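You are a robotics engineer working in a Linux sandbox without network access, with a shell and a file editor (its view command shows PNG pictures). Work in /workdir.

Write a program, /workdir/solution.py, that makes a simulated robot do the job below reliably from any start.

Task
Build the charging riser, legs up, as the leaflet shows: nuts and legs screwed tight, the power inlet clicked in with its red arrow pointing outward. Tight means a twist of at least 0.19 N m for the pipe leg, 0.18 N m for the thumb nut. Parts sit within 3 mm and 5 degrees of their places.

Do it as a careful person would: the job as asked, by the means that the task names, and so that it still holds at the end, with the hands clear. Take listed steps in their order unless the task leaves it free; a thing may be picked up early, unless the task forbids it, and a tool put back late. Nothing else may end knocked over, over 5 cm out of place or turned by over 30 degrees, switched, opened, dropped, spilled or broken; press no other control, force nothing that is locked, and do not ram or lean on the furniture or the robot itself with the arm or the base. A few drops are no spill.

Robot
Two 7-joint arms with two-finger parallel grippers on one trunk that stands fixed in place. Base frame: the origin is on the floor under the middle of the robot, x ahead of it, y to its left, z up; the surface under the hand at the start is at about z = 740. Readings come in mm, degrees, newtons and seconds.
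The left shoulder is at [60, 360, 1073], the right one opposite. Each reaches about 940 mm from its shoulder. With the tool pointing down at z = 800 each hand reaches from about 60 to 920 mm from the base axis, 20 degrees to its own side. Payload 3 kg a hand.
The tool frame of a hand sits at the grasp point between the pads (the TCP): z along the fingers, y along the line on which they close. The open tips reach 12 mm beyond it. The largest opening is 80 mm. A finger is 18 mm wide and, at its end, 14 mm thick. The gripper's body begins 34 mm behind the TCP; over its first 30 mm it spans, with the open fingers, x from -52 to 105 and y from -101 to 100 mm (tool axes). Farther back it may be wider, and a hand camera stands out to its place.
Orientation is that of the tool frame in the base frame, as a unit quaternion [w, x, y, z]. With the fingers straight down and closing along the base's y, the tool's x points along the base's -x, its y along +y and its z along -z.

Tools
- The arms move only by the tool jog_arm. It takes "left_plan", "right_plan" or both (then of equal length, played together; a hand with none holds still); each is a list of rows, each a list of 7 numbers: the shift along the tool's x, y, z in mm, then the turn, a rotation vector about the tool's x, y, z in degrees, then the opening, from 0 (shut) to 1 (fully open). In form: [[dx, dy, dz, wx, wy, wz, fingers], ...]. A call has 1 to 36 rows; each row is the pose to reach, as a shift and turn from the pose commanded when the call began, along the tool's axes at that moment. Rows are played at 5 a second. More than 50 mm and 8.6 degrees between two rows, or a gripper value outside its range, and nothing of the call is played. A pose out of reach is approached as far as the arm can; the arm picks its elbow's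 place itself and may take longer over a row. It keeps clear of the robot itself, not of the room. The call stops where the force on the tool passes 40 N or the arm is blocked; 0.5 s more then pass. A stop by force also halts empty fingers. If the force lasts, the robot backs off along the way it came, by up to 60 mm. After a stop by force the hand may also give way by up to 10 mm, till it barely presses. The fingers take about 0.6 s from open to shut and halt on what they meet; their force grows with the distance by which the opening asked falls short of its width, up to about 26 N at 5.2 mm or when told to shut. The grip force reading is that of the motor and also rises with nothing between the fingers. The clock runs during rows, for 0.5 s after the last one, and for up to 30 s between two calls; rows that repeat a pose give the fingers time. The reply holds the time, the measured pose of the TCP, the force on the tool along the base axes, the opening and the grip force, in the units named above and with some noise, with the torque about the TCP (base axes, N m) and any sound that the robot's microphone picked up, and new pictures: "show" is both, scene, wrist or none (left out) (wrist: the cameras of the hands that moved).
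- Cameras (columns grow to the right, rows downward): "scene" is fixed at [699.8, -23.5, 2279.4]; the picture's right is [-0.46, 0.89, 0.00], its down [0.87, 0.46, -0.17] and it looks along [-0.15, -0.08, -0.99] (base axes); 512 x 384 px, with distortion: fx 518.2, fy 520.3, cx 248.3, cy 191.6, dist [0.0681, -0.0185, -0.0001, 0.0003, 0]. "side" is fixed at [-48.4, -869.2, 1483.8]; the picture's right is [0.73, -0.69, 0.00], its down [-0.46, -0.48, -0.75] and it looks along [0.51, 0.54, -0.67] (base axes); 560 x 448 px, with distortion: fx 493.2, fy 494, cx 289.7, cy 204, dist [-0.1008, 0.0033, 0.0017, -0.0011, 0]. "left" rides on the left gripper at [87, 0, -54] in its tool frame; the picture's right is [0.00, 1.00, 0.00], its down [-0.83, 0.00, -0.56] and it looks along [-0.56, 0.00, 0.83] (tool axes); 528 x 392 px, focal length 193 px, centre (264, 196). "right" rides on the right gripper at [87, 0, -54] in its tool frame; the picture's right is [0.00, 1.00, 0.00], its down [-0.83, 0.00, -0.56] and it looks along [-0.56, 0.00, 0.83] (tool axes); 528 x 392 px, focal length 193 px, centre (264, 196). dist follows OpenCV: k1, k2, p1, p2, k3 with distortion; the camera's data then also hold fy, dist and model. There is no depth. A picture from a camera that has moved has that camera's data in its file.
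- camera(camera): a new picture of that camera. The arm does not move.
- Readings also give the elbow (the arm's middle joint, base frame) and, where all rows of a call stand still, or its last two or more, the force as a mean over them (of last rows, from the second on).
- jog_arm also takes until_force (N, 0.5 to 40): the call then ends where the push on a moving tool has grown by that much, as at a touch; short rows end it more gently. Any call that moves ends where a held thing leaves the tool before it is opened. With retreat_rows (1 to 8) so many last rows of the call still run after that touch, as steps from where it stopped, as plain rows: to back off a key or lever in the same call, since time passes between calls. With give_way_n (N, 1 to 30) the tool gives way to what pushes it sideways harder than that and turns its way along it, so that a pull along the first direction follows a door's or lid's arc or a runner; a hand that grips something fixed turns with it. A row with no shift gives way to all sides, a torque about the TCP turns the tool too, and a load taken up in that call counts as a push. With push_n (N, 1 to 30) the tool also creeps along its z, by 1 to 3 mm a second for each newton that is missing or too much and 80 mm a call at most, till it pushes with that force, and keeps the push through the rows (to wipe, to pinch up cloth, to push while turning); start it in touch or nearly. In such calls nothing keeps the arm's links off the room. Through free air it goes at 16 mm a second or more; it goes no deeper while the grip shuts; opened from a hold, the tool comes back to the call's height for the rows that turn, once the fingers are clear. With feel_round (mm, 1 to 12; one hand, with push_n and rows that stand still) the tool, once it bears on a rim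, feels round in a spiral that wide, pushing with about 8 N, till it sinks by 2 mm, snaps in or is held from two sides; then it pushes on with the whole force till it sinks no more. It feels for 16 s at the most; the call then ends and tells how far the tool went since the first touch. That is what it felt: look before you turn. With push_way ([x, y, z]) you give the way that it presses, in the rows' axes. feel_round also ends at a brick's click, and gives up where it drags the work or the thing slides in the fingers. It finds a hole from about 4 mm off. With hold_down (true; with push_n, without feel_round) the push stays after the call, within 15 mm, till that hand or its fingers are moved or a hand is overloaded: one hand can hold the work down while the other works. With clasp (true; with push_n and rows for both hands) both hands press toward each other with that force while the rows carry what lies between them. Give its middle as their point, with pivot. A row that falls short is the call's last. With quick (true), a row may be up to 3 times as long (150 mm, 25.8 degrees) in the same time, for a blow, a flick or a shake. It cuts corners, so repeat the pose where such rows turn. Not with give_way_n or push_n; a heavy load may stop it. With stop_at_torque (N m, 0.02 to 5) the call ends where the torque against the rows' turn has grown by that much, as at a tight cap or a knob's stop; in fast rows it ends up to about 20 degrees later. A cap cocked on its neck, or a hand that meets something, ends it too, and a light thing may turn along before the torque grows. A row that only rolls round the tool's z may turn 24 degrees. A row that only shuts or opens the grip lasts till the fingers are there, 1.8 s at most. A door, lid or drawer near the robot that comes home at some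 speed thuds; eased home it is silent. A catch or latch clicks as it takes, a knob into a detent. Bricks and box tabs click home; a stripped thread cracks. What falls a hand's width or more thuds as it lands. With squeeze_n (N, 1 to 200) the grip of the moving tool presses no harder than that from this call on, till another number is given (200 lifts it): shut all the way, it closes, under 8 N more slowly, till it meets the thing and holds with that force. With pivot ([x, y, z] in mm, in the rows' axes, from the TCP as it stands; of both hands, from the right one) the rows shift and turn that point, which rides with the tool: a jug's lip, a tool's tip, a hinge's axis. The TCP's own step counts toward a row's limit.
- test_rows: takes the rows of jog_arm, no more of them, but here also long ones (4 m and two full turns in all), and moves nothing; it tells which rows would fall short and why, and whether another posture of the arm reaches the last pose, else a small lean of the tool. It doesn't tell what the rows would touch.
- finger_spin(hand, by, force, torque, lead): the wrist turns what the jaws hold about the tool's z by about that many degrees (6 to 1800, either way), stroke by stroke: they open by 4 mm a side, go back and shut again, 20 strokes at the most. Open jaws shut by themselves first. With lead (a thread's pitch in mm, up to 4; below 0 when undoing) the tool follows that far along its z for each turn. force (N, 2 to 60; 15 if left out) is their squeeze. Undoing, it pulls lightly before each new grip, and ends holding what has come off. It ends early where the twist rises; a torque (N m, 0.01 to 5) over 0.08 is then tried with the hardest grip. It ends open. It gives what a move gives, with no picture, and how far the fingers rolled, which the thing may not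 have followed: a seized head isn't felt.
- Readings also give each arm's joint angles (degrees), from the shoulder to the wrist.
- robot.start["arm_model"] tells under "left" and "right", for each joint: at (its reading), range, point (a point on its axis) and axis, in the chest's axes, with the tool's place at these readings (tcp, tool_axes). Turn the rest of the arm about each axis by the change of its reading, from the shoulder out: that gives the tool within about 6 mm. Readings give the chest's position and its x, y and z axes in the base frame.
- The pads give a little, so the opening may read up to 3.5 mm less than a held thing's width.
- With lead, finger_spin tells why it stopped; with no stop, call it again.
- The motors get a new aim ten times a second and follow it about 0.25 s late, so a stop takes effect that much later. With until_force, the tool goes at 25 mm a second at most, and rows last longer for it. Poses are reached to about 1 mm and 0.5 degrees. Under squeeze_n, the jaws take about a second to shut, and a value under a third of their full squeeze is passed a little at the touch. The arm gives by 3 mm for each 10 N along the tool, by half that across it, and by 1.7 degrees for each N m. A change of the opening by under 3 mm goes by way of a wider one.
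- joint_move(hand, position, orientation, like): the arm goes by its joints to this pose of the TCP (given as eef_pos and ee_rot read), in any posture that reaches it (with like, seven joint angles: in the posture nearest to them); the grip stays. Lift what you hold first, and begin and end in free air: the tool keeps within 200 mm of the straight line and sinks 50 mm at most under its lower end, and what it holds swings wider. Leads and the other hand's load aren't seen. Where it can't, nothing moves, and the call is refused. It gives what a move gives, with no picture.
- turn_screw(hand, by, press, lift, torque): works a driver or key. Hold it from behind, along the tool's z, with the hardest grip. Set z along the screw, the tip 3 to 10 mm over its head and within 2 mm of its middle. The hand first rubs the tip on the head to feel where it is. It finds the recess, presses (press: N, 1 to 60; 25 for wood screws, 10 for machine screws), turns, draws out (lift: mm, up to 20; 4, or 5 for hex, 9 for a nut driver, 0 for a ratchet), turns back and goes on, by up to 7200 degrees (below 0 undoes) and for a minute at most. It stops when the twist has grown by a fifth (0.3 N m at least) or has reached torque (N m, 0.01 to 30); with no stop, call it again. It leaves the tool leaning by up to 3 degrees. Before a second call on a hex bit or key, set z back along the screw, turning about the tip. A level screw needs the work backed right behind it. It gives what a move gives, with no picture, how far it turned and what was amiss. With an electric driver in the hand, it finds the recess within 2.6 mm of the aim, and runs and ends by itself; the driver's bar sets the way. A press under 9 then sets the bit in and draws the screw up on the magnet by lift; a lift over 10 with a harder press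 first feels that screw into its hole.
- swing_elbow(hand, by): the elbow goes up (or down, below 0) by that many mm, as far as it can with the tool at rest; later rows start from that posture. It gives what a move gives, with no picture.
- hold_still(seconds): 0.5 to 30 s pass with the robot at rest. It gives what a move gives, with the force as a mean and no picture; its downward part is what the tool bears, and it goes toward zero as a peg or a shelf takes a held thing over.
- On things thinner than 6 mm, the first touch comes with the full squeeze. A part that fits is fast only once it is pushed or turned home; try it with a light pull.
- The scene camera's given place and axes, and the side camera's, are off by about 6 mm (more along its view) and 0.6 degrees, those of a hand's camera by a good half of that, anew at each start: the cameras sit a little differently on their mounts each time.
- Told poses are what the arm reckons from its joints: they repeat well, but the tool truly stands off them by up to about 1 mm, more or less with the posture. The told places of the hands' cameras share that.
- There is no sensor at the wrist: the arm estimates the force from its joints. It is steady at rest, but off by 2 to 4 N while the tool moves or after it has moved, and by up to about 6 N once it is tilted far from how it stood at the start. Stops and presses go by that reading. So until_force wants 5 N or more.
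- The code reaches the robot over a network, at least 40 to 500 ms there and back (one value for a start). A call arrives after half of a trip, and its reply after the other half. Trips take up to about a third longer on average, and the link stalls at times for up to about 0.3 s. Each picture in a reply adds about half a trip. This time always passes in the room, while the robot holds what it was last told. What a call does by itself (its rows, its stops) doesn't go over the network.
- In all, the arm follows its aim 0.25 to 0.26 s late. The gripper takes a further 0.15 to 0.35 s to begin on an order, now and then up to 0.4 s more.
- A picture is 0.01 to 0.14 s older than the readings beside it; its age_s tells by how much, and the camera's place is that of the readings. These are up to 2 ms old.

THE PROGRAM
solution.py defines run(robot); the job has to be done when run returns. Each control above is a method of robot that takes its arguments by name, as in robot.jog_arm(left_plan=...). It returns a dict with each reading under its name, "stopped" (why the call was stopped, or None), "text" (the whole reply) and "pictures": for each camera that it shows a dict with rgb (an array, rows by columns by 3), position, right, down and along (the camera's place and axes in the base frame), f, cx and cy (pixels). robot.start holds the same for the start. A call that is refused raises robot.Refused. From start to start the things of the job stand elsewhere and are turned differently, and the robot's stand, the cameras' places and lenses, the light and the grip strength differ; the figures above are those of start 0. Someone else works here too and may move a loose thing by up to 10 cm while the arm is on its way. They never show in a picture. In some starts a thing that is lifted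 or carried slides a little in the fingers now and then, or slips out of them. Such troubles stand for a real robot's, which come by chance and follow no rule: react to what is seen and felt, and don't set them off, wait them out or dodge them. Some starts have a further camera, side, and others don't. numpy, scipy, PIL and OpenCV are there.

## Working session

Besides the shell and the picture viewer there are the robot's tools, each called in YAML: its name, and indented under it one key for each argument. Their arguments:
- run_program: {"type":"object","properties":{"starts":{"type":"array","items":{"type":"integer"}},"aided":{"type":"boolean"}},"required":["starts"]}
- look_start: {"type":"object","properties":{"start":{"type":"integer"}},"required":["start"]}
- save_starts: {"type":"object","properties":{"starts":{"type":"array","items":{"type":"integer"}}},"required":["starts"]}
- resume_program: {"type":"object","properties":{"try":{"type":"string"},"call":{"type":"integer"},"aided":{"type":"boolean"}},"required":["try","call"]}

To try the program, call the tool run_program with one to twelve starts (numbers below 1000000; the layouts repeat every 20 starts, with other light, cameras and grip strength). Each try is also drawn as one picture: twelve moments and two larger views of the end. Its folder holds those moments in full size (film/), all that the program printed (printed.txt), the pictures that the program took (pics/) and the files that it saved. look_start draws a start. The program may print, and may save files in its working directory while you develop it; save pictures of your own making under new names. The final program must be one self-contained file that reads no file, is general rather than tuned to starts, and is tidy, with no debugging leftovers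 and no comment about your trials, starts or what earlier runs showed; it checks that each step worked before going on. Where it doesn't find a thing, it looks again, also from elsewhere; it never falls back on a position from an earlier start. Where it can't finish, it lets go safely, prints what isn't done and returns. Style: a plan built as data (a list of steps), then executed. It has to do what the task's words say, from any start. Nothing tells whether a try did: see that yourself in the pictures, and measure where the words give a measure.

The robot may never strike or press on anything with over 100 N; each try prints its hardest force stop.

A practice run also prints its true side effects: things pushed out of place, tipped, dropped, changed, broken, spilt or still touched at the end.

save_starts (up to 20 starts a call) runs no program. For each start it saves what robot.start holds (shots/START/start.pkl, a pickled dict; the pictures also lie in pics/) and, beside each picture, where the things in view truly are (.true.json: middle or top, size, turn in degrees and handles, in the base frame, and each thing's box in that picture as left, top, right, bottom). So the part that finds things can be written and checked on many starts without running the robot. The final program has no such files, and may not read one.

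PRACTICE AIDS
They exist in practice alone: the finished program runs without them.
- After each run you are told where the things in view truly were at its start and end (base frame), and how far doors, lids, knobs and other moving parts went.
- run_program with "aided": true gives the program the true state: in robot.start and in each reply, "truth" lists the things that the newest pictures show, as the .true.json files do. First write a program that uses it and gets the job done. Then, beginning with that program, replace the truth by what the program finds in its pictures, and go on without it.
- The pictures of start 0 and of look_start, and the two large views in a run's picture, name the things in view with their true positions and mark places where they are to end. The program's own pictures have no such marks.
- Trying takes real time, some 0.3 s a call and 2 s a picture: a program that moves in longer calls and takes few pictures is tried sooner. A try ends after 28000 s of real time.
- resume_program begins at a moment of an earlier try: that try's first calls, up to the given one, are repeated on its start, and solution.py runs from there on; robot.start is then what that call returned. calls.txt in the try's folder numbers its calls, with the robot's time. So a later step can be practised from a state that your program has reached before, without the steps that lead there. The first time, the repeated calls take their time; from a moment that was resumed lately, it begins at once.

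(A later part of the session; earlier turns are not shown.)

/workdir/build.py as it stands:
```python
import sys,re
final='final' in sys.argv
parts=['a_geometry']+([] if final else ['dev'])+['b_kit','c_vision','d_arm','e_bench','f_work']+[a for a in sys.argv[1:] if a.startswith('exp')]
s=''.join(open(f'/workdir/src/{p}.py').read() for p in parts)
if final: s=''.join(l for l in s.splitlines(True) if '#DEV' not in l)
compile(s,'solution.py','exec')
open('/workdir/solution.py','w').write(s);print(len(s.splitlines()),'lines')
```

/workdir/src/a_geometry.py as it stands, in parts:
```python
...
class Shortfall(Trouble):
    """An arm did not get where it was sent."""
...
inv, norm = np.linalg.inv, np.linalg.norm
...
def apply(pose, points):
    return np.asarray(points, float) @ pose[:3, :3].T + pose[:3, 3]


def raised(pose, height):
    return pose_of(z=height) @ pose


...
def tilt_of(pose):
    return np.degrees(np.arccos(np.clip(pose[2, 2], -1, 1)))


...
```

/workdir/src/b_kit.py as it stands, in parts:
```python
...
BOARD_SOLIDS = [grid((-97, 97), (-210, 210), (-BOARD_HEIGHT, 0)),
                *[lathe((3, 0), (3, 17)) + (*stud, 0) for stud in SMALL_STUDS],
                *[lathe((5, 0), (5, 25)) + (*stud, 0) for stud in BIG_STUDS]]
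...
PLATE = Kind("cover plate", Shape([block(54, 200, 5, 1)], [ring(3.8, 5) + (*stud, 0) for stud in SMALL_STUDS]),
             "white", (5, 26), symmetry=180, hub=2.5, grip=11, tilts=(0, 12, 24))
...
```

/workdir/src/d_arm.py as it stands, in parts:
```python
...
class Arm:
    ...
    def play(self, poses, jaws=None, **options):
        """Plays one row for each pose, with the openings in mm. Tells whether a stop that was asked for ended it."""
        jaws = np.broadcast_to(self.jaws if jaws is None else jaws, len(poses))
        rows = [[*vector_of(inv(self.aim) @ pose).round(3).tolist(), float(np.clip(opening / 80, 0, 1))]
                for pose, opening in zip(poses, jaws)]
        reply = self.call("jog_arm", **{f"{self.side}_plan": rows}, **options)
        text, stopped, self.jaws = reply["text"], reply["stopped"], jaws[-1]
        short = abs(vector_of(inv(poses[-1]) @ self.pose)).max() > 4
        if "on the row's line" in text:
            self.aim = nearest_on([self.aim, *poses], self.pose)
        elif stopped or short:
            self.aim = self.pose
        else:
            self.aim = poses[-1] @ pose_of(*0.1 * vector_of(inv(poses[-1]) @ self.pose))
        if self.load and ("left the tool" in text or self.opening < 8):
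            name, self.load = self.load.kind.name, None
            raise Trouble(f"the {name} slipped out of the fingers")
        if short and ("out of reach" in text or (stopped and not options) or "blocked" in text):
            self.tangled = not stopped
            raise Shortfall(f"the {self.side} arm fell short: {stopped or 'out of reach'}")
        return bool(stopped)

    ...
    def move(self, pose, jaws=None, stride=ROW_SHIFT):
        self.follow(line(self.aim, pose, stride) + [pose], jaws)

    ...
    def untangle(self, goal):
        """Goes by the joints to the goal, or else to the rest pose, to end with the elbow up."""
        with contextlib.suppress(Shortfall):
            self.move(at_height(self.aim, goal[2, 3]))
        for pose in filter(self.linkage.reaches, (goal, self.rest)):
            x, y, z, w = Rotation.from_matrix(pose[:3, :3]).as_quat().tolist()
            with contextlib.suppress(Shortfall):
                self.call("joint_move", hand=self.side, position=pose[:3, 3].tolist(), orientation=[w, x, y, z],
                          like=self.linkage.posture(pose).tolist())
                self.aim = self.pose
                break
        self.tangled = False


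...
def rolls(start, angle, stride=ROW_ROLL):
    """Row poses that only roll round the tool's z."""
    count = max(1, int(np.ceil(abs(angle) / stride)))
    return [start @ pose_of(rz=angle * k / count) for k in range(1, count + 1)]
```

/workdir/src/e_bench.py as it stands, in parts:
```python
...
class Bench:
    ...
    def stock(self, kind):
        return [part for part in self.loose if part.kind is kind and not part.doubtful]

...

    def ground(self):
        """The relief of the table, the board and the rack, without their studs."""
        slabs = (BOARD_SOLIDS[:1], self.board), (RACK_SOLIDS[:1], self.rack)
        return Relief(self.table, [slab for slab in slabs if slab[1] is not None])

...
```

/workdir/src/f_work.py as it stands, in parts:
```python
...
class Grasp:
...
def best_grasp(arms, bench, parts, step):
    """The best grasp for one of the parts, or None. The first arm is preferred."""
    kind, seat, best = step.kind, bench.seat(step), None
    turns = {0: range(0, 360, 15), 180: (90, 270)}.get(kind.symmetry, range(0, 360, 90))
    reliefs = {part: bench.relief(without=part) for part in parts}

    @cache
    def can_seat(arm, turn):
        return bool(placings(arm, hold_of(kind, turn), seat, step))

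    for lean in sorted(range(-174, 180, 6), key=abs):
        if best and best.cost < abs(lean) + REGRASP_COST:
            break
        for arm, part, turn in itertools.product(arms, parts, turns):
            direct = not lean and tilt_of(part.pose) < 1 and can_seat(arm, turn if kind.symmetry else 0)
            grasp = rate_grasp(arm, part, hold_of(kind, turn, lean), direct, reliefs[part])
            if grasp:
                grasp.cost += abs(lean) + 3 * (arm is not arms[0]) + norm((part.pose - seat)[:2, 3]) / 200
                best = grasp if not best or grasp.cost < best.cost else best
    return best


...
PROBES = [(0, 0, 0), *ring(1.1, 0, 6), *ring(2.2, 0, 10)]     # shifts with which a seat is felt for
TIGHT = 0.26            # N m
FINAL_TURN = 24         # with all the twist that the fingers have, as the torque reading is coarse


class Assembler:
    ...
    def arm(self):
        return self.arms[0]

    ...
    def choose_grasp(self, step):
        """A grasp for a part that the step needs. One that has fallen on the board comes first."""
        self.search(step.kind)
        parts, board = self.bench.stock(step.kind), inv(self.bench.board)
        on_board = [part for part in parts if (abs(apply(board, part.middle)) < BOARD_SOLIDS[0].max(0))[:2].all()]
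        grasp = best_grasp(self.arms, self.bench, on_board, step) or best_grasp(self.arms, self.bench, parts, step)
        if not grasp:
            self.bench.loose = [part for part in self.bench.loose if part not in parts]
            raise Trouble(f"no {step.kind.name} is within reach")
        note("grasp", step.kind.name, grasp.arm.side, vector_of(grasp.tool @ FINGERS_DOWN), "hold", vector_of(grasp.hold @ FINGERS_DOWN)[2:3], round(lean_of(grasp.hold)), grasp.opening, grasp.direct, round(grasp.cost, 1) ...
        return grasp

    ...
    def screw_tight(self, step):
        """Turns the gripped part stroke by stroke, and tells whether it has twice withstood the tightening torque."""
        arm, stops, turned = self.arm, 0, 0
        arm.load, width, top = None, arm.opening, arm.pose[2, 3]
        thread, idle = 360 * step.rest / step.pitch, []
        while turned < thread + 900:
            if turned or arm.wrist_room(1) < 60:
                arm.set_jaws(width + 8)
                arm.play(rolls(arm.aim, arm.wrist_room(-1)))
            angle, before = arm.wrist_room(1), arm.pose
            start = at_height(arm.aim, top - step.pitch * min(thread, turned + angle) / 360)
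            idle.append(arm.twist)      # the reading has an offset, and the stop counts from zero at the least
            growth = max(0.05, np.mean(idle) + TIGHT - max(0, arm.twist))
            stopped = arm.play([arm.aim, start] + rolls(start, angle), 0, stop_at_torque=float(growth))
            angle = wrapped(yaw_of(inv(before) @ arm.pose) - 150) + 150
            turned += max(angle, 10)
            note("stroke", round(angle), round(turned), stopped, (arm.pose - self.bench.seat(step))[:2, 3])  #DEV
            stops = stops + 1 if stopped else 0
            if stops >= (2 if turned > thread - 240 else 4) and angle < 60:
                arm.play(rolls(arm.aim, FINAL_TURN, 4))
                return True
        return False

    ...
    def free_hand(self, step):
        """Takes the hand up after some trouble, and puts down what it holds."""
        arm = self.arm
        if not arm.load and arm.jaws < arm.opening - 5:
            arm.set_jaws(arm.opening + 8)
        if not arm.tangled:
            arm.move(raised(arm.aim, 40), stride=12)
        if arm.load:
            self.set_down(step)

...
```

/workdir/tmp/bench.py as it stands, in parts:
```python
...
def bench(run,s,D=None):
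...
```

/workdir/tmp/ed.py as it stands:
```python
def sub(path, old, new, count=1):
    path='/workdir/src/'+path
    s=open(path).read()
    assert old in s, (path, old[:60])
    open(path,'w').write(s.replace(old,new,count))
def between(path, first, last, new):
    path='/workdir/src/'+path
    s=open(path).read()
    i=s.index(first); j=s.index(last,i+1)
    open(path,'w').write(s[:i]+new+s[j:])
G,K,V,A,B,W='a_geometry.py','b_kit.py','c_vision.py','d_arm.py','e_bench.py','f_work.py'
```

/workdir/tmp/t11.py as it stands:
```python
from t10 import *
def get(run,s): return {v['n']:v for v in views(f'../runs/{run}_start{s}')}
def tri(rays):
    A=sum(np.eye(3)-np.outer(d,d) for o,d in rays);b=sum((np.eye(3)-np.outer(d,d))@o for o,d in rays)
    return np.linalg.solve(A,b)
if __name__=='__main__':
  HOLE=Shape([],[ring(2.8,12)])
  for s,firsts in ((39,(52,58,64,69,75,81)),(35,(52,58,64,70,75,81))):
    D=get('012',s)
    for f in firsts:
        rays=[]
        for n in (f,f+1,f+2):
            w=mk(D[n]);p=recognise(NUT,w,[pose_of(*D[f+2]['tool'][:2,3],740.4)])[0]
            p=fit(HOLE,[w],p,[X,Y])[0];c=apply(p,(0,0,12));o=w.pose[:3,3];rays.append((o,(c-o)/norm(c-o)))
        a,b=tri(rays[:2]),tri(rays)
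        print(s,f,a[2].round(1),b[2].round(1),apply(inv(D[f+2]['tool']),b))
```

```bash
cd /workdir/tmp; python - <<'E'
from ed import *
sub(W,'''            direct = not lean and tilt_of(part.pose) < 1 and can_seat(arm, turn if kind.symmetry else 0)
''','''            sits_true = not lean and (tilt_of(part.pose) < 1 or kind is PLATE)
            direct = sits_true and can_seat(arm, turn if kind.symmetry else 0)
''')
sub(W,'''        parts, board = self.bench.stock(step.kind), inv(self.bench.board)
        on_board = [part for part in parts if (abs(apply(board, part.middle)) < BOARD_SOLIDS[0].max(0))[:2].all()]
''','''        parts = self.bench.stock(step.kind)
        on_board = [part for part in parts if self.bench.is_over_board(part)]
''')
sub(B,'''    def ground(self):
''','''    def is_over_board(self, part):
        points = apply(inv(self.board) @ part.pose, part.kind.skin)
        return (abs(points) < BOARD_SOLIDS[0].max(0))[:, :2].all(1).any()

    def ground(self):
''')
sub(W,'''                arm.play(rolls(arm.aim, FINAL_TURN, 4))
''','''                arm.play(rolls(arm.aim, FINAL_TURN, 4), stop_at_torque=MOST_TWIST)
''')
sub(W,'''TIGHT = 0.26            # N m
FINAL_TURN = 24         # with all the twist that the fingers have, as the torque reading is coarse
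''','''TIGHT = 0.26            # N m
FINAL_TURN = 24         # on top of that, as the torque reading is coarse
MOST_TWIST = 0.55       # N m, in the final turn, unless the fingers slip first
''')
sub(W,'''        if not arm.tangled:
            arm.move(raised(arm.aim, 40), stride=12)
''','''        with contextlib.suppress(Shortfall):
            arm.move(raised(arm.aim, 40), stride=12)
''')
sub(A,'''            raise Shortfall(f"the {self.side} arm fell short: {stopped or 'out of reach'}")
''','''            raise Shortfall(f"the {self.side} arm {'was stopped' if stopped else 'fell short'}")
''')
E
cd ..; python build.py && python tmp/lint.py; grep -n "tangled" src/*.py
```

```text
1642 lines
unused RX
unused resumed
unused run
unused time
src/d_arm.py:105:        self.tangled = False    # whether it has fallen short since it last got a fresh posture
src/d_arm.py:151:            self.tangled = not stopped
src/d_arm.py:204:        self.tangled = False
src/f_work.py:177:        if twisted or arm.tangled:
```

```bash
cd /workdir; sed -i 's/self.tangled = not stopped/self.tangled |= not stopped/' src/d_arm.py; python build.py; cd tmp; timeout 500 python bench.py 013:30 2>&1 | tail -25 | cut -c1-200
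```

```text
1642 lines
30 doubts [] [2, 2, 1, 1, 2, 4, 4, 4]
     r:8 r:6 r:5 r:5 r:5 r:5 l:9 l:5 l:4 l:4 l:4 l:4 l:6 l:6 l:4 l:4 l:7 l:6 l:6 l*L18/18:56>(764,500,t0,f0) l:5 9.7s
```

run_program:
  starts: [67,64,55,57,59,54,70,63,51,61,66,69]
  aided: true

```text
start 67: the program ran to its end; ended at 1283 s after 814 calls; force stops 1, the hardest at 40 N; side effects: none; picture: runs/020_start67/film.png
truly, at the start (base frame, mm): leg flange middle [378.0, 161.0, 750.0], turned 0.0 degrees; foot glide middle [646.0, 121.0, 754.0], turned 157.0 degrees; leg flange middle [363.0, -28.0, 750.0], turned -102.0 degrees; foot glide middle [534.0, 364.0, 754.0], turned 139.0 degrees; leg flange middle [332.0, -161.0, 750.0], turned 25.0 degrees; foot glide middle [579.0, 203.0, 759.0], turned -98.0 degrees; leg flange middle [317.0, -296.0, 750.0], turned -164.0 degrees; foot glide middle [831.0, 207.0, 754.0], turned -157.0 degrees; charging coil unit middle [354.0, -412.0, 747.0], turned -117.0 degrees; foam pad middle [726.0, -486.0, 744.0], turned 18.0 degrees; charging coil unit middle [359.0, -646.0, 747.0], turned -110.0 degrees; foam pad middle [491.0, -601.0, 744.0], turned 152.0 degrees; cover plate middle [510.0, -435.0, 754.0], turned -6.0 degrees; pipe leg middle [429.0, 278.0, 817.0], turned -96.0 degrees; pipe leg middle [506.0, 270.0, 817.0], turned -96.0 degrees; pipe leg middle [584.0, 262.0, 817.0], turned -96.0 degrees
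truly, at the end (base frame, mm): leg flange middle [456.0, -285.0, 781.0], turned -39.0 degrees; foot glide middle [560.0, -295.0, 890.0], turned 116.0 degrees; leg flange middle [561.0, -295.0, 781.0], turned -142.0 degrees; foot glide middle [457.0, -284.0, 890.0], turned 80.0 degrees; leg flange middle [592.0, 24.0, 781.0], turned 45.0 degrees; foot glide middle [592.0, 24.0, 890.0], turned -130.0 degrees; leg flange middle [489.0, 34.0, 781.0], turned -137.0 degrees; foot glide middle [488.0, 34.0, 890.0], turned -165.0 degrees; charging coil unit middle [528.0, -97.0, 754.0], turned -96.0 degrees; foam pad middle [527.0, -97.0, 766.0], turned -6.0 degrees; charging coil unit middle [522.0, -163.0, 754.0], turned -5.0 degrees; foam pad middle [522.0, -162.0, 766.0], turned -96.0 degrees; cover plate middle [525.0, -130.0, 773.0], turned 84.0 degrees; pipe leg middle [457.0, -284.0, 833.0], turned -153.0 degrees; pipe leg middle [560.0, -295.0, 833.0], turned -152.0 degrees; pipe leg middle [592.0, 24.0, 833.0], turned -132.0 degrees
Fitting a foot glide: the foot glide does not lie as it did; trying again.
Fitting a foot glide: the foot glide does not go into its seat; trying again.
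The riser is built.

start 64: the program ran to its end; ended at 1262 s after 700 calls; force stops 0; side effects: none; picture: runs/020_start64/film.png
truly, at the start (base frame, mm): leg flange middle [423.0, 135.0, 750.0], turned -96.0 degrees; foot glide middle [401.0, 208.0, 754.0], turned -77.0 degrees; leg flange middle [420.0, 40.0, 750.0], turned -88.0 degrees; foot glide middle [864.0, 289.0, 754.0], turned -57.0 degrees; leg flange middle [396.0, -81.0, 750.0], turned -163.0 degrees; foot glide middle [591.0, 262.0, 754.0], turned -16.0 degrees; leg flange middle [387.0, -228.0, 750.0], turned -39.0 degrees; foot glide middle [504.0, 430.0, 754.0], turned 110.0 degrees; charging coil unit middle [384.0, -355.0, 747.0], turned -149.0 degrees; foam pad middle [451.0, -443.0, 744.0], turned -14.0 degrees; charging coil unit middle [551.0, -444.0, 747.0], turned 87.0 degrees; foam pad middle [733.0, -391.0, 744.0], turned -131.0 degrees; cover plate middle [560.0, -335.0, 754.0], turned -6.0 degrees; pipe leg middle [478.0, 378.0, 817.0], turned -96.0 degrees; pipe leg middle [556.0, 370.0, 817.0], turned -96.0 degrees; pipe leg middle [634.0, 362.0, 817.0], turned -96.0 degrees
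truly, at the end (base frame, mm): leg flange middle [638.0, 123.0, 781.0], turned -96.0 degrees; foot glide middle [608.0, -196.0, 890.0], turned -97.0 degrees; leg flange middle [505.0, -186.0, 781.0], turned -88.0 degrees; foot glide middle [536.0, 133.0, 890.0], turned -132.0 degrees; leg flange middle [609.0, -196.0, 781.0], turned -163.0 degrees; foot glide middle [639.0, 122.0, 890.0], turned -23.0 degrees; leg flange middle [535.0, 132.0, 781.0], turned -19.0 degrees; foot glide middle [504.0, -186.0, 890.0], turned 51.0 degrees; charging coil unit middle [575.0, 1.0, 754.0], turned -95.0 degrees; foam pad middle [575.0, 2.0, 766.0], turned 85.0 degrees; charging coil unit middle [569.0, -64.0, 754.0], turned -96.0 degrees; cover plate middle [573.0, -31.0, 773.0], turned 84.0 degrees; pipe leg middle [536.0, 132.0, 833.0], turned -136.0 degrees; pipe leg middle [505.0, -186.0, 833.0], turned -155.0 degrees; pipe leg middle [608.0, -196.0, 833.0], turned -136.0 degrees; pipe leg middle [639.0, 122.0, 833.0], turned -115.0 degrees
Fitting a foam pad: the foam pad does not lie as it did; trying again.
The riser is built.

start 55: the program ran to its end; ended at 1098 s after 638 calls; force stops 0; side effects: none; picture: runs/020_start55/film.png
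truly, at the start (base frame, mm): leg flange middle [370.0, 160.0, 750.0], turned -101.0 degrees; foot glide middle [643.0, 416.0, 754.0], turned -139.0 degrees; leg flange middle [376.0, 39.0, 750.0], turned -96.0 degrees; foot glide middle [765.0, 204.0, 754.0], turned -33.0 degrees; leg flange middle [325.0, -76.0, 750.0], turned -2.0 degrees; foot glide middle [744.0, 406.0, 754.0], turned -6.0 degrees; leg flange middle [315.0, -260.0, 750.0], turned -81.0 degrees; foot glide middle [380.0, 243.0, 754.0], turned -178.0 degrees; charging coil unit middle [459.0, -483.0, 747.0], turned -28.0 degrees; foam pad middle [630.0, -327.0, 744.0], turned 25.0 degrees; charging coil unit middle [322.0, -446.0, 747.0], turned -31.0 degrees; foam pad middle [563.0, -480.0, 744.0], turned -133.0 degrees; cover plate middle [510.0, -335.0, 754.0], turned -6.0 degrees; pipe leg middle [429.0, 378.0, 817.0], turned -96.0 degrees; pipe leg middle [506.0, 369.0, 817.0], turned -96.0 degrees; pipe leg middle [584.0, 361.0, 817.0], turned -96.0 degrees
truly, at the end (base frame, mm): leg flange middle [593.0, 123.0, 781.0], turned -100.0 degrees; foot glide middle [490.0, 135.0, 890.0], turned -179.0 degrees; leg flange middle [456.0, -184.0, 781.0], turned -96.0 degrees; foot glide middle [559.0, -194.0, 890.0], turned -60.0 degrees; leg flange middle [558.0, -195.0, 781.0], turned 16.0 degrees; foot glide middle [593.0, 123.0, 890.0], turned -27.0 degrees; leg flange middle [490.0, 134.0, 781.0], turned -61.0 degrees; foot glide middle [456.0, -183.0, 890.0], turned 142.0 degrees; charging coil unit middle [522.0, -62.0, 754.0], turned -6.0 degrees; foam pad middle [527.0, 3.0, 766.0], turned 84.0 degrees; charging coil unit middle [528.0, 3.0, 754.0], turned -6.0 degrees; foam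 pad middle [521.0, -62.0, 766.0], turned -96.0 degrees; cover plate middle [524.0, -30.0, 773.0], turned 84.0 degrees; pipe leg middle [490.0, 135.0, 833.0], turned -133.0 degrees; pipe leg middle [456.0, -183.0, 833.0], turned -151.0 degrees; pipe leg middle [593.0, 124.0, 833.0], turned -111.0 degrees
The riser is built.

start 57: the program ran to its end; ended at 1380 s after 697 calls; force stops 1, the hardest at 40 N; side effects: none; picture: runs/020_start57/film.png
truly, at the start (base frame, mm): leg flange middle [489.0, 239.0, 750.0], turned -100.0 degrees; foot glide middle [628.0, 584.0, 754.0], turned -110.0 degrees; leg flange middle [467.0, 118.0, 750.0], turned -96.0 degrees; foot glide middle [837.0, 197.0, 754.0], turned -68.0 degrees; leg flange middle [430.0, -42.0, 750.0], turned -102.0 degrees; foot glide middle [918.0, 292.0, 754.0], turned -95.0 degrees; leg flange middle [447.0, -154.0, 750.0], turned -112.0 degrees; foot glide middle [782.0, 490.0, 754.0], turned 75.0 degrees; charging coil unit middle [457.0, -315.0, 747.0], turned 92.0 degrees; foam pad middle [760.0, -465.0, 744.0], turned -170.0 degrees; charging coil unit middle [424.0, -471.0, 747.0], turned 26.0 degrees; foam pad middle [631.0, -366.0, 744.0], turned -149.0 degrees; cover plate middle [610.0, -285.0, 754.0], turned -6.0 degrees; pipe leg middle [528.0, 428.0, 817.0], turned -96.0 degrees; pipe leg middle [606.0, 420.0, 817.0], turned -96.0 degrees; pipe leg middle [684.0, 412.0, 817.0], turned -96.0 degrees
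truly, at the end (base frame, mm): leg flange middle [690.0, 172.0, 781.0], turned -100.0 degrees; foot glide middle [557.0, -137.0, 890.0], turned -170.0 degrees; leg flange middle [587.0, 182.0, 781.0], turned -75.0 degrees; foot glide middle [691.0, 172.0, 890.0], turned -61.0 degrees; leg flange middle [558.0, -137.0, 781.0], turned -102.0 degrees; foot glide middle [587.0, 182.0, 890.0], turned -89.0 degrees; leg flange middle [662.0, -146.0, 781.0], turned -91.0 degrees; foot glide middle [662.0, -146.0, 890.0], turned 15.0 degrees; charging coil unit middle [622.0, -14.0, 754.0], turned 175.0 degrees; foam pad middle [622.0, -14.0, 766.0], turned -95.0 degrees; charging coil unit middle [627.0, 52.0, 754.0], turned 85.0 degrees; foam pad middle [627.0, 52.0, 766.0], turned -95.0 degrees; cover plate middle [625.0, 19.0, 773.0], turned 85.0 degrees; pipe leg middle [587.0, 182.0, 833.0], turned -142.0 degrees; pipe leg middle [558.0, -137.0, 833.0], turned -154.0 degrees; pipe leg middle [661.0, -146.0, 833.0], turned -160.0 degrees
Fitting a coil unit: the coil unit does not lie as it did; trying again.
The riser is built.

start 59: the program ran to its end; ended at 1228 s after 700 calls; force stops 0; side effects: none; picture: runs/020_start59/film.png
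truly, at the start (base frame, mm): leg flange middle [486.0, 37.0, 750.0], turned -101.0 degrees; foot glide middle [856.0, 199.0, 754.0], turned -155.0 degrees; leg flange middle [468.0, -66.0, 750.0], turned -102.0 degrees; foot glide middle [538.0, 139.0, 754.0], turned 99.0 degrees; leg flange middle [447.0, -211.0, 750.0], turned -103.0 degrees; foot glide middle [624.0, 137.0, 754.0], turned 120.0 degrees; leg flange middle [428.0, -382.0, 750.0], turned 49.0 degrees; foot glide middle [853.0, 311.0, 754.0], turned -140.0 degrees; charging coil unit middle [803.0, -393.0, 747.0], turned -97.0 degrees; foam pad middle [404.0, -573.0, 744.0], turned 110.0 degrees; charging coil unit middle [532.0, -554.0, 747.0], turned -2.0 degrees; foam pad middle [651.0, -622.0, 744.0], turned 30.0 degrees; cover plate middle [610.0, -435.0, 754.0], turned -6.0 degrees; pipe leg middle [529.0, 278.0, 817.0], turned -96.0 degrees; pipe leg middle [606.0, 270.0, 817.0], turned -96.0 degrees; pipe leg middle [684.0, 262.0, 817.0], turned -96.0 degrees
truly, at the end (base frame, mm): leg flange middle [592.0, 33.0, 781.0], turned -100.0 degrees; foot glide middle [592.0, 33.0, 890.0], turned -169.0 degrees; leg flange middle [695.0, 22.0, 781.0], turned -103.0 degrees; foot glide middle [661.0, -296.0, 890.0], turned 59.0 degrees; leg flange middle [661.0, -295.0, 781.0], turned -123.0 degrees; foot glide middle [557.0, -285.0, 890.0], turned 80.0 degrees; leg flange middle [558.0, -285.0, 781.0], turned 69.0 degrees; foot glide middle [695.0, 23.0, 890.0], turned -153.0 degrees; charging coil unit middle [623.0, -164.0, 754.0], turned 174.0 degrees; foam pad middle [629.0, -98.0, 766.0], turned 174.0 degrees; charging coil unit middle [630.0, -98.0, 754.0], turned 84.0 degrees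; foam pad middle [623.0, -164.0, 766.0], turned 84.0 degrees; cover plate middle [627.0, -132.0, 773.0], turned 84.0 degrees; pipe leg middle [591.0, 33.0, 833.0], turned -133.0 degrees; pipe leg middle [558.0, -285.0, 833.0], turned -172.0 degrees; pipe leg middle [661.0, -296.0, 833.0], turned -172.0 degrees
The riser is built.

start 54: the program ran to its end; ended at 1302 s after 830 calls; force stops 0; side effects: none; picture: runs/020_start54/film.png
truly, at the start (base frame, mm): leg flange middle [394.0, 30.0, 750.0], turned 129.0 degrees; foot glide middle [616.0, 237.0, 754.0], turned 8.0 degrees; leg flange middle [453.0, 258.0, 750.0], turned -141.0 degrees; foot glide middle [718.0, 226.0, 754.0], turned 53.0 degrees; leg flange middle [393.0, -84.0, 750.0], turned -161.0 degrees; foot glide middle [789.0, 198.0, 754.0], turned -65.0 degrees; leg flange middle [381.0, -209.0, 750.0], turned -113.0 degrees; foot glide middle [887.0, 355.0, 754.0], turned -17.0 degrees; charging coil unit middle [412.0, -311.0, 747.0], turned -166.0 degrees; foam pad middle [478.0, -424.0, 744.0], turned 84.0 degrees; charging coil unit middle [363.0, -438.0, 747.0], turned -132.0 degrees; foam pad middle [674.0, -491.0, 744.0], turned 61.0 degrees; cover plate middle [560.0, -335.0, 754.0], turned -6.0 degrees; pipe leg middle [478.0, 378.0, 817.0], turned -96.0 degrees; pipe leg middle [556.0, 370.0, 817.0], turned -96.0 degrees; pipe leg middle [634.0, 362.0, 817.0], turned -96.0 degrees
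truly, at the end (base frame, mm): leg flange middle [506.0, -185.0, 781.0], turned 129.0 degrees; foot glide middle [506.0, -185.0, 890.0], turned -32.0 degrees; leg flange middle [540.0, 134.0, 781.0], turned -161.0 degrees; foot glide middle [644.0, 122.0, 890.0], turned 33.0 degrees; leg flange middle [610.0, -196.0, 781.0], turned -171.0 degrees; foot glide middle [609.0, -195.0, 890.0], turned -105.0 degrees; leg flange middle [644.0, 123.0, 781.0], turned -93.0 degrees; foot glide middle [540.0, 133.0, 890.0], turned -52.0 degrees; charging coil unit middle [571.0, -63.0, 754.0], turned -96.0 degrees; foam pad middle [572.0, -63.0, 766.0], turned 84.0 degrees; charging coil unit middle [579.0, 3.0, 754.0], turned -96.0 degrees; foam pad middle [578.0, 2.0, 766.0], turned 84.0 degrees; cover plate middle [575.0, -31.0, 773.0], turned 83.0 degrees; pipe leg middle [541.0, 134.0, 833.0], turned -132.0 degrees; pipe leg middle [506.0, -184.0, 833.0], turned -148.0 degrees; pipe leg middle [609.0, -196.0, 833.0], turned -126.0 degrees
The riser is built.

start 70: the program ran to its end; ended at 1039 s after 598 calls; force stops 0; side effects: none; picture: runs/020_start70/film.png
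truly, at the start (base frame, mm): leg flange middle [488.0, 231.0, 750.0], turned -102.0 degrees; foot glide middle [775.0, 527.0, 754.0], turned 98.0 degrees; leg flange middle [471.0, 113.0, 750.0], turned -95.0 degrees; foot glide middle [647.0, 301.0, 754.0], turned -132.0 degrees; leg flange middle [462.0, -13.0, 750.0], turned -99.0 degrees; foot glide middle [883.0, 263.0, 754.0], turned 172.0 degrees; leg flange middle [453.0, -130.0, 750.0], turned -96.0 degrees; foot glide middle [498.0, 529.0, 754.0], turned 113.0 degrees; charging coil unit middle [622.0, -413.0, 747.0], turned -108.0 degrees; foam pad middle [446.0, -224.0, 744.0], turned -99.0 degrees; charging coil unit middle [530.0, -422.0, 747.0], turned 3.0 degrees; foam pad middle [442.0, -359.0, 744.0], turned -141.0 degrees; cover plate middle [610.0, -285.0, 754.0], turned -6.0 degrees; pipe leg middle [529.0, 428.0, 817.0], turned -96.0 degrees; pipe leg middle [606.0, 419.0, 817.0], turned -96.0 degrees; pipe leg middle [684.0, 411.0, 817.0], turned -96.0 degrees
truly, at the end (base frame, mm): leg flange middle [692.0, 172.0, 781.0], turned -102.0 degrees; foot glide middle [658.0, -146.0, 890.0], turned 38.0 degrees; leg flange middle [589.0, 182.0, 781.0], turned -76.0 degrees; foot glide middle [693.0, 172.0, 890.0], turned -152.0 degrees; leg flange middle [658.0, -147.0, 781.0], turned -99.0 degrees; foot glide middle [589.0, 183.0, 890.0], turned 178.0 degrees; leg flange middle [556.0, -136.0, 781.0], turned -96.0 degrees; foot glide middle [556.0, -135.0, 890.0], turned 53.0 degrees; charging coil unit middle [627.0, 52.0, 754.0], turned -96.0 degrees; foam pad middle [621.0, -14.0, 766.0], turned -96.0 degrees; charging coil unit middle [620.0, -14.0, 754.0], turned 84.0 degrees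; cover plate middle [624.0, 19.0, 773.0], turned 84.0 degrees; pipe leg middle [589.0, 183.0, 833.0], turned -130.0 degrees; pipe leg middle [555.0, -135.0, 833.0], turned -148.0 degrees; pipe leg middle [659.0, -146.0, 833.0], turned -151.0 degrees; pipe leg middle [693.0, 172.0, 833.0], turned -125.0 degrees
The riser is built.

start 63: the program ran to its end; ended at 1203 s after 709 calls; force stops 0; side effects: none; picture: runs/020_start63/film.png
truly, at the start (base frame, mm): leg flange middle [381.0, 84.0, 750.0], turned -89.0 degrees; foot glide middle [657.0, 376.0, 754.0], turned -132.0 degrees; leg flange middle [376.0, -11.0, 750.0], turned -96.0 degrees; foot glide middle [780.0, 232.0, 754.0], turned -124.0 degrees; leg flange middle [333.0, -136.0, 750.0], turned -120.0 degrees; foot glide middle [435.0, 201.0, 754.0], turned -138.0 degrees; leg flange middle [348.0, -253.0, 750.0], turned -1.0 degrees; foot glide middle [410.0, 407.0, 754.0], turned 106.0 degrees; charging coil unit middle [410.0, -533.0, 747.0], turned -86.0 degrees; foam pad middle [708.0, -385.0, 744.0], turned -177.0 degrees; charging coil unit middle [314.0, -408.0, 747.0], turned 80.0 degrees; foam pad middle [556.0, -495.0, 744.0], turned 89.0 degrees; cover plate middle [510.0, -385.0, 754.0], turned -6.0 degrees; pipe leg middle [428.0, 328.0, 817.0], turned -96.0 degrees; pipe leg middle [506.0, 320.0, 817.0], turned -96.0 degrees; pipe leg middle [584.0, 312.0, 817.0], turned -96.0 degrees
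truly, at the end (base frame, mm): leg flange middle [456.0, -234.0, 781.0], turned -109.0 degrees; foot glide middle [592.0, 74.0, 890.0], turned -157.0 degrees; leg flange middle [560.0, -244.0, 781.0], turned -95.0 degrees; foot glide middle [456.0, -234.0, 890.0], turned -165.0 degrees; leg flange middle [591.0, 74.0, 781.0], turned -120.0 degrees; foot glide middle [560.0, -245.0, 890.0], turned -158.0 degrees; leg flange middle [488.0, 83.0, 781.0], turned 39.0 degrees; foot glide middle [488.0, 84.0, 890.0], turned 66.0 degrees; charging coil unit middle [520.0, -112.0, 754.0], turned -6.0 degrees; foam pad middle [527.0, -47.0, 766.0], turned 85.0 degrees; foam pad middle [522.0, -112.0, 766.0], turned 84.0 degrees; cover plate middle [524.0, -79.0, 773.0], turned 84.0 degrees; pipe leg middle [488.0, 84.0, 833.0], turned -143.0 degrees; pipe leg middle [456.0, -234.0, 833.0], turned -150.0 degrees; pipe leg middle [560.0, -245.0, 833.0], turned -149.0 degrees; pipe leg middle [592.0, 74.0, 833.0], turned -127.0 degrees
Fitting a coil unit: the coil unit slipped out of the fingers; trying again.
The riser is built.

start 51: the program ran to its end; ended at 1129 s after 680 calls; force stops 0; side effects: none; picture: runs/020_start51/film.png
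truly, at the start (base frame, mm): leg flange middle [398.0, 105.0, 750.0], turned -112.0 degrees; foot glide middle [783.0, 151.0, 754.0], turned 58.0 degrees; leg flange middle [367.0, -67.0, 750.0], turned -95.0 degrees; foot glide middle [656.0, 131.0, 754.0], turned 170.0 degrees; leg flange middle [357.0, -175.0, 750.0], turned -95.0 degrees; foot glide middle [659.0, 359.0, 754.0], turned -96.0 degrees; leg flange middle [344.0, -281.0, 750.0], turned -110.0 degrees; foot glide middle [780.0, 247.0, 754.0], turned -7.0 degrees; charging coil unit middle [326.0, -412.0, 747.0], turned 16.0 degrees; foam pad middle [665.0, -528.0, 744.0], turned 170.0 degrees; charging coil unit middle [372.0, -535.0, 747.0], turned -99.0 degrees; foam pad middle [596.0, -668.0, 744.0], turned 37.0 degrees; cover plate middle [510.0, -435.0, 754.0], turned -6.0 degrees; pipe leg middle [429.0, 278.0, 817.0], turned -96.0 degrees; pipe leg middle [506.0, 270.0, 817.0], turned -96.0 degrees; pipe leg middle [584.0, 262.0, 817.0], turned -96.0 degrees
truly, at the end (base frame, mm): leg flange middle [594.0, 25.0, 781.0], turned -132.0 degrees; foot glide middle [491.0, 36.0, 890.0], turned 38.0 degrees; leg flange middle [458.0, -282.0, 781.0], turned -134.0 degrees; foot glide middle [561.0, -293.0, 890.0], turned 130.0 degrees; leg flange middle [561.0, -293.0, 781.0], turned -115.0 degrees; foot glide middle [594.0, 26.0, 890.0], turned -135.0 degrees; leg flange middle [491.0, 35.0, 781.0], turned -90.0 degrees; foot glide middle [458.0, -282.0, 890.0], turned -47.0 degrees; charging coil unit middle [530.0, -96.0, 754.0], turned -6.0 degrees; foam pad middle [523.0, -161.0, 766.0], turned -96.0 degrees; charging coil unit middle [523.0, -161.0, 754.0], turned -6.0 degrees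; foam pad middle [529.0, -97.0, 766.0], turned 85.0 degrees; cover plate middle [526.0, -128.0, 773.0], turned 84.0 degrees; pipe leg middle [458.0, -283.0, 833.0], turned -156.0 degrees; pipe leg middle [561.0, -293.0, 833.0], turned -153.0 degrees; pipe leg middle [594.0, 25.0, 833.0], turned -130.0 degrees
Fitting a foam pad: the foam pad does not lie as it did; trying again.
The riser is built.

start 61: the program ran to its end; ended at 1012 s after 608 calls; force stops 0; side effects: none; picture: runs/020_start61/film.png
truly, at the start (base frame, mm): leg flange middle [391.0, 197.0, 750.0], turned 179.0 degrees; foot glide middle [718.0, 248.0, 754.0], turned -63.0 degrees; leg flange middle [369.0, -11.0, 750.0], turned -100.0 degrees; foot glide middle [502.0, 410.0, 754.0], turned 71.0 degrees; leg flange middle [341.0, -121.0, 750.0], turned 20.0 degrees; foot glide middle [365.0, 311.0, 754.0], turned 150.0 degrees; leg flange middle [343.0, -223.0, 750.0], turned -92.0 degrees; foot glide middle [432.0, 421.0, 754.0], turned -69.0 degrees; charging coil unit middle [424.0, -576.0, 747.0], turned -38.0 degrees; foam pad middle [714.0, -513.0, 744.0], turned 127.0 degrees; charging coil unit middle [339.0, -363.0, 747.0], turned 32.0 degrees; foam pad middle [534.0, -468.0, 744.0], turned -32.0 degrees; cover plate middle [510.0, -385.0, 754.0], turned -6.0 degrees; pipe leg middle [428.0, 328.0, 817.0], turned -96.0 degrees; pipe leg middle [506.0, 320.0, 817.0], turned -96.0 degrees; pipe leg middle [584.0, 312.0, 817.0], turned -96.0 degrees
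truly, at the end (base frame, mm): leg flange middle [591.0, 77.0, 781.0], turned 178.0 degrees; foot glide middle [591.0, 77.0, 890.0], turned -82.0 degrees; leg flange middle [455.0, -230.0, 781.0], turned -100.0 degrees; foot glide middle [559.0, -242.0, 890.0], turned -6.0 degrees; leg flange middle [559.0, -241.0, 781.0], turned 20.0 degrees; foot glide middle [488.0, 88.0, 890.0], turned 135.0 degrees; leg flange middle [488.0, 86.0, 781.0], turned -52.0 degrees; foot glide middle [455.0, -231.0, 890.0], turned -129.0 degrees; charging coil unit middle [520.0, -110.0, 754.0], turned -6.0 degrees; foam pad middle [527.0, -44.0, 766.0], turned 174.0 degrees; charging coil unit middle [527.0, -44.0, 754.0], turned 84.0 degrees; foam pad middle [519.0, -110.0, 766.0], turned -6.0 degrees; cover plate middle [524.0, -78.0, 773.0], turned 84.0 degrees; pipe leg middle [488.0, 87.0, 833.0], turned -136.0 degrees; pipe leg middle [455.0, -231.0, 833.0], turned -154.0 degrees; pipe leg middle [558.0, -242.0, 833.0], turned -154.0 degrees
The riser is built.

start 66: the program ran to its end; ended at 1428 s after 752 calls; force stops 0; side effects: none; picture: runs/020_start66/film.png
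truly, at the start (base frame, mm): leg flange middle [376.0, 154.0, 750.0], turned -108.0 degrees; foot glide middle [421.0, 248.0, 754.0], turned 177.0 degrees; leg flange middle [374.0, 50.0, 750.0], turned -94.0 degrees; foot glide middle [641.0, 236.0, 754.0], turned -30.0 degrees; leg flange middle [357.0, -66.0, 750.0], turned -101.0 degrees; foot glide middle [361.0, 277.0, 754.0], turned -9.0 degrees; leg flange middle [323.0, -188.0, 750.0], turned 110.0 degrees; foot glide middle [484.0, 250.0, 754.0], turned 105.0 degrees; charging coil unit middle [349.0, -286.0, 747.0], turned 153.0 degrees; foam pad middle [396.0, -531.0, 744.0], turned -152.0 degrees; charging coil unit middle [326.0, -393.0, 747.0], turned -87.0 degrees; foam pad middle [638.0, -485.0, 744.0], turned 78.0 degrees; cover plate middle [510.0, -335.0, 754.0], turned -6.0 degrees; pipe leg middle [428.0, 378.0, 817.0], turned -96.0 degrees; pipe leg middle [506.0, 370.0, 817.0], turned -96.0 degrees; pipe leg middle [584.0, 362.0, 817.0], turned -96.0 degrees
truly, at the end (base frame, mm): leg flange middle [590.0, 127.0, 781.0], turned -107.0 degrees; foot glide middle [453.0, -181.0, 890.0], turned 137.0 degrees; leg flange middle [453.0, -180.0, 781.0], turned -95.0 degrees; foot glide middle [557.0, -191.0, 890.0], turned -6.0 degrees; leg flange middle [557.0, -191.0, 781.0], turned -83.0 degrees; foot glide middle [487.0, 138.0, 890.0], turned -28.0 degrees; leg flange middle [487.0, 138.0, 781.0], turned 154.0 degrees; foot glide middle [590.0, 127.0, 890.0], turned 105.0 degrees; charging coil unit middle [519.0, -59.0, 754.0], turned 174.0 degrees; foam pad middle [518.0, -59.0, 766.0], turned -96.0 degrees; charging coil unit middle [525.0, 7.0, 754.0], turned -6.0 degrees;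 cover plate middle [522.0, -27.0, 773.0], turned 84.0 degrees; pipe leg middle [487.0, 138.0, 833.0], turned -130.0 degrees; pipe leg middle [454.0, -180.0, 833.0], turned -150.0 degrees; pipe leg middle [557.0, -191.0, 833.0], turned -149.0 degrees; pipe leg middle [590.0, 127.0, 833.0], turned -117.0 degrees
Fitting a power inlet: the power inlet slipped out of the fingers; trying again.
Fitting a thumb nut: the thumb nut slipped out of the fingers; trying again.
Fitting a flange: the flange does not lie as it did; trying again.
Fitting a foot glide: the foot glide is not in its seat; trying again.
The riser is built.

start 69: the program ran to its end; ended at 1161 s after 667 calls; force stops 1, the hardest at 40 N; side effects: none; picture: runs/020_start69/film.png
truly, at the start (base frame, mm): leg flange middle [375.0, 198.0, 750.0], turned -99.0 degrees; foot glide middle [634.0, 281.0, 754.0], turned 112.0 degrees; leg flange middle [359.0, 79.0, 750.0], turned -97.0 degrees; foot glide middle [686.0, 482.0, 754.0], turned 47.0 degrees; leg flange middle [363.0, -26.0, 750.0], turned -95.0 degrees; foot glide middle [784.0, 364.0, 754.0], turned -132.0 degrees; leg flange middle [335.0, -135.0, 750.0], turned -96.0 degrees; foot glide middle [555.0, 496.0, 754.0], turned -123.0 degrees; charging coil unit middle [335.0, -473.0, 747.0], turned 126.0 degrees; foam pad middle [581.0, -407.0, 744.0], turned 114.0 degrees; charging coil unit middle [314.0, -384.0, 747.0], turned 25.0 degrees; foam pad middle [350.0, -236.0, 744.0], turned 65.0 degrees; cover plate middle [510.0, -285.0, 754.0], turned -6.0 degrees; pipe leg middle [428.0, 428.0, 817.0], turned -96.0 degrees; pipe leg middle [506.0, 420.0, 817.0], turned -96.0 degrees; pipe leg middle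 [584.0, 412.0, 817.0], turned -96.0 degrees
truly, at the end (base frame, mm): leg flange middle [594.0, 174.0, 781.0], turned -99.0 degrees; foot glide middle [556.0, -144.0, 890.0], turned 71.0 degrees; leg flange middle [453.0, -131.0, 781.0], turned -97.0 degrees; foot glide middle [594.0, 174.0, 890.0], turned 7.0 degrees; leg flange middle [556.0, -144.0, 781.0], turned -97.0 degrees; foot glide middle [452.0, -131.0, 890.0], turned 168.0 degrees; leg flange middle [491.0, 186.0, 781.0], turned -76.0 degrees; foot glide middle [491.0, 186.0, 890.0], turned -163.0 degrees; charging coil unit middle [528.0, 54.0, 754.0], turned 173.0 degrees; foam pad middle [519.0, -11.0, 766.0], turned 173.0 degrees; charging coil unit middle [520.0, -11.0, 754.0], turned 83.0 degrees; foam pad middle [527.0, 53.0, 766.0], turned 83.0 degrees; cover plate middle [523.0, 21.0, 773.0], turned 83.0 degrees; pipe leg middle [491.0, 186.0, 833.0], turned -136.0 degrees; pipe leg middle [452.0, -132.0, 833.0], turned -146.0 degrees; pipe leg middle [556.0, -144.0, 833.0], turned -148.0 degrees
Fitting a coil unit: the coil unit does not lie as it did; trying again.
The riser is built.
```

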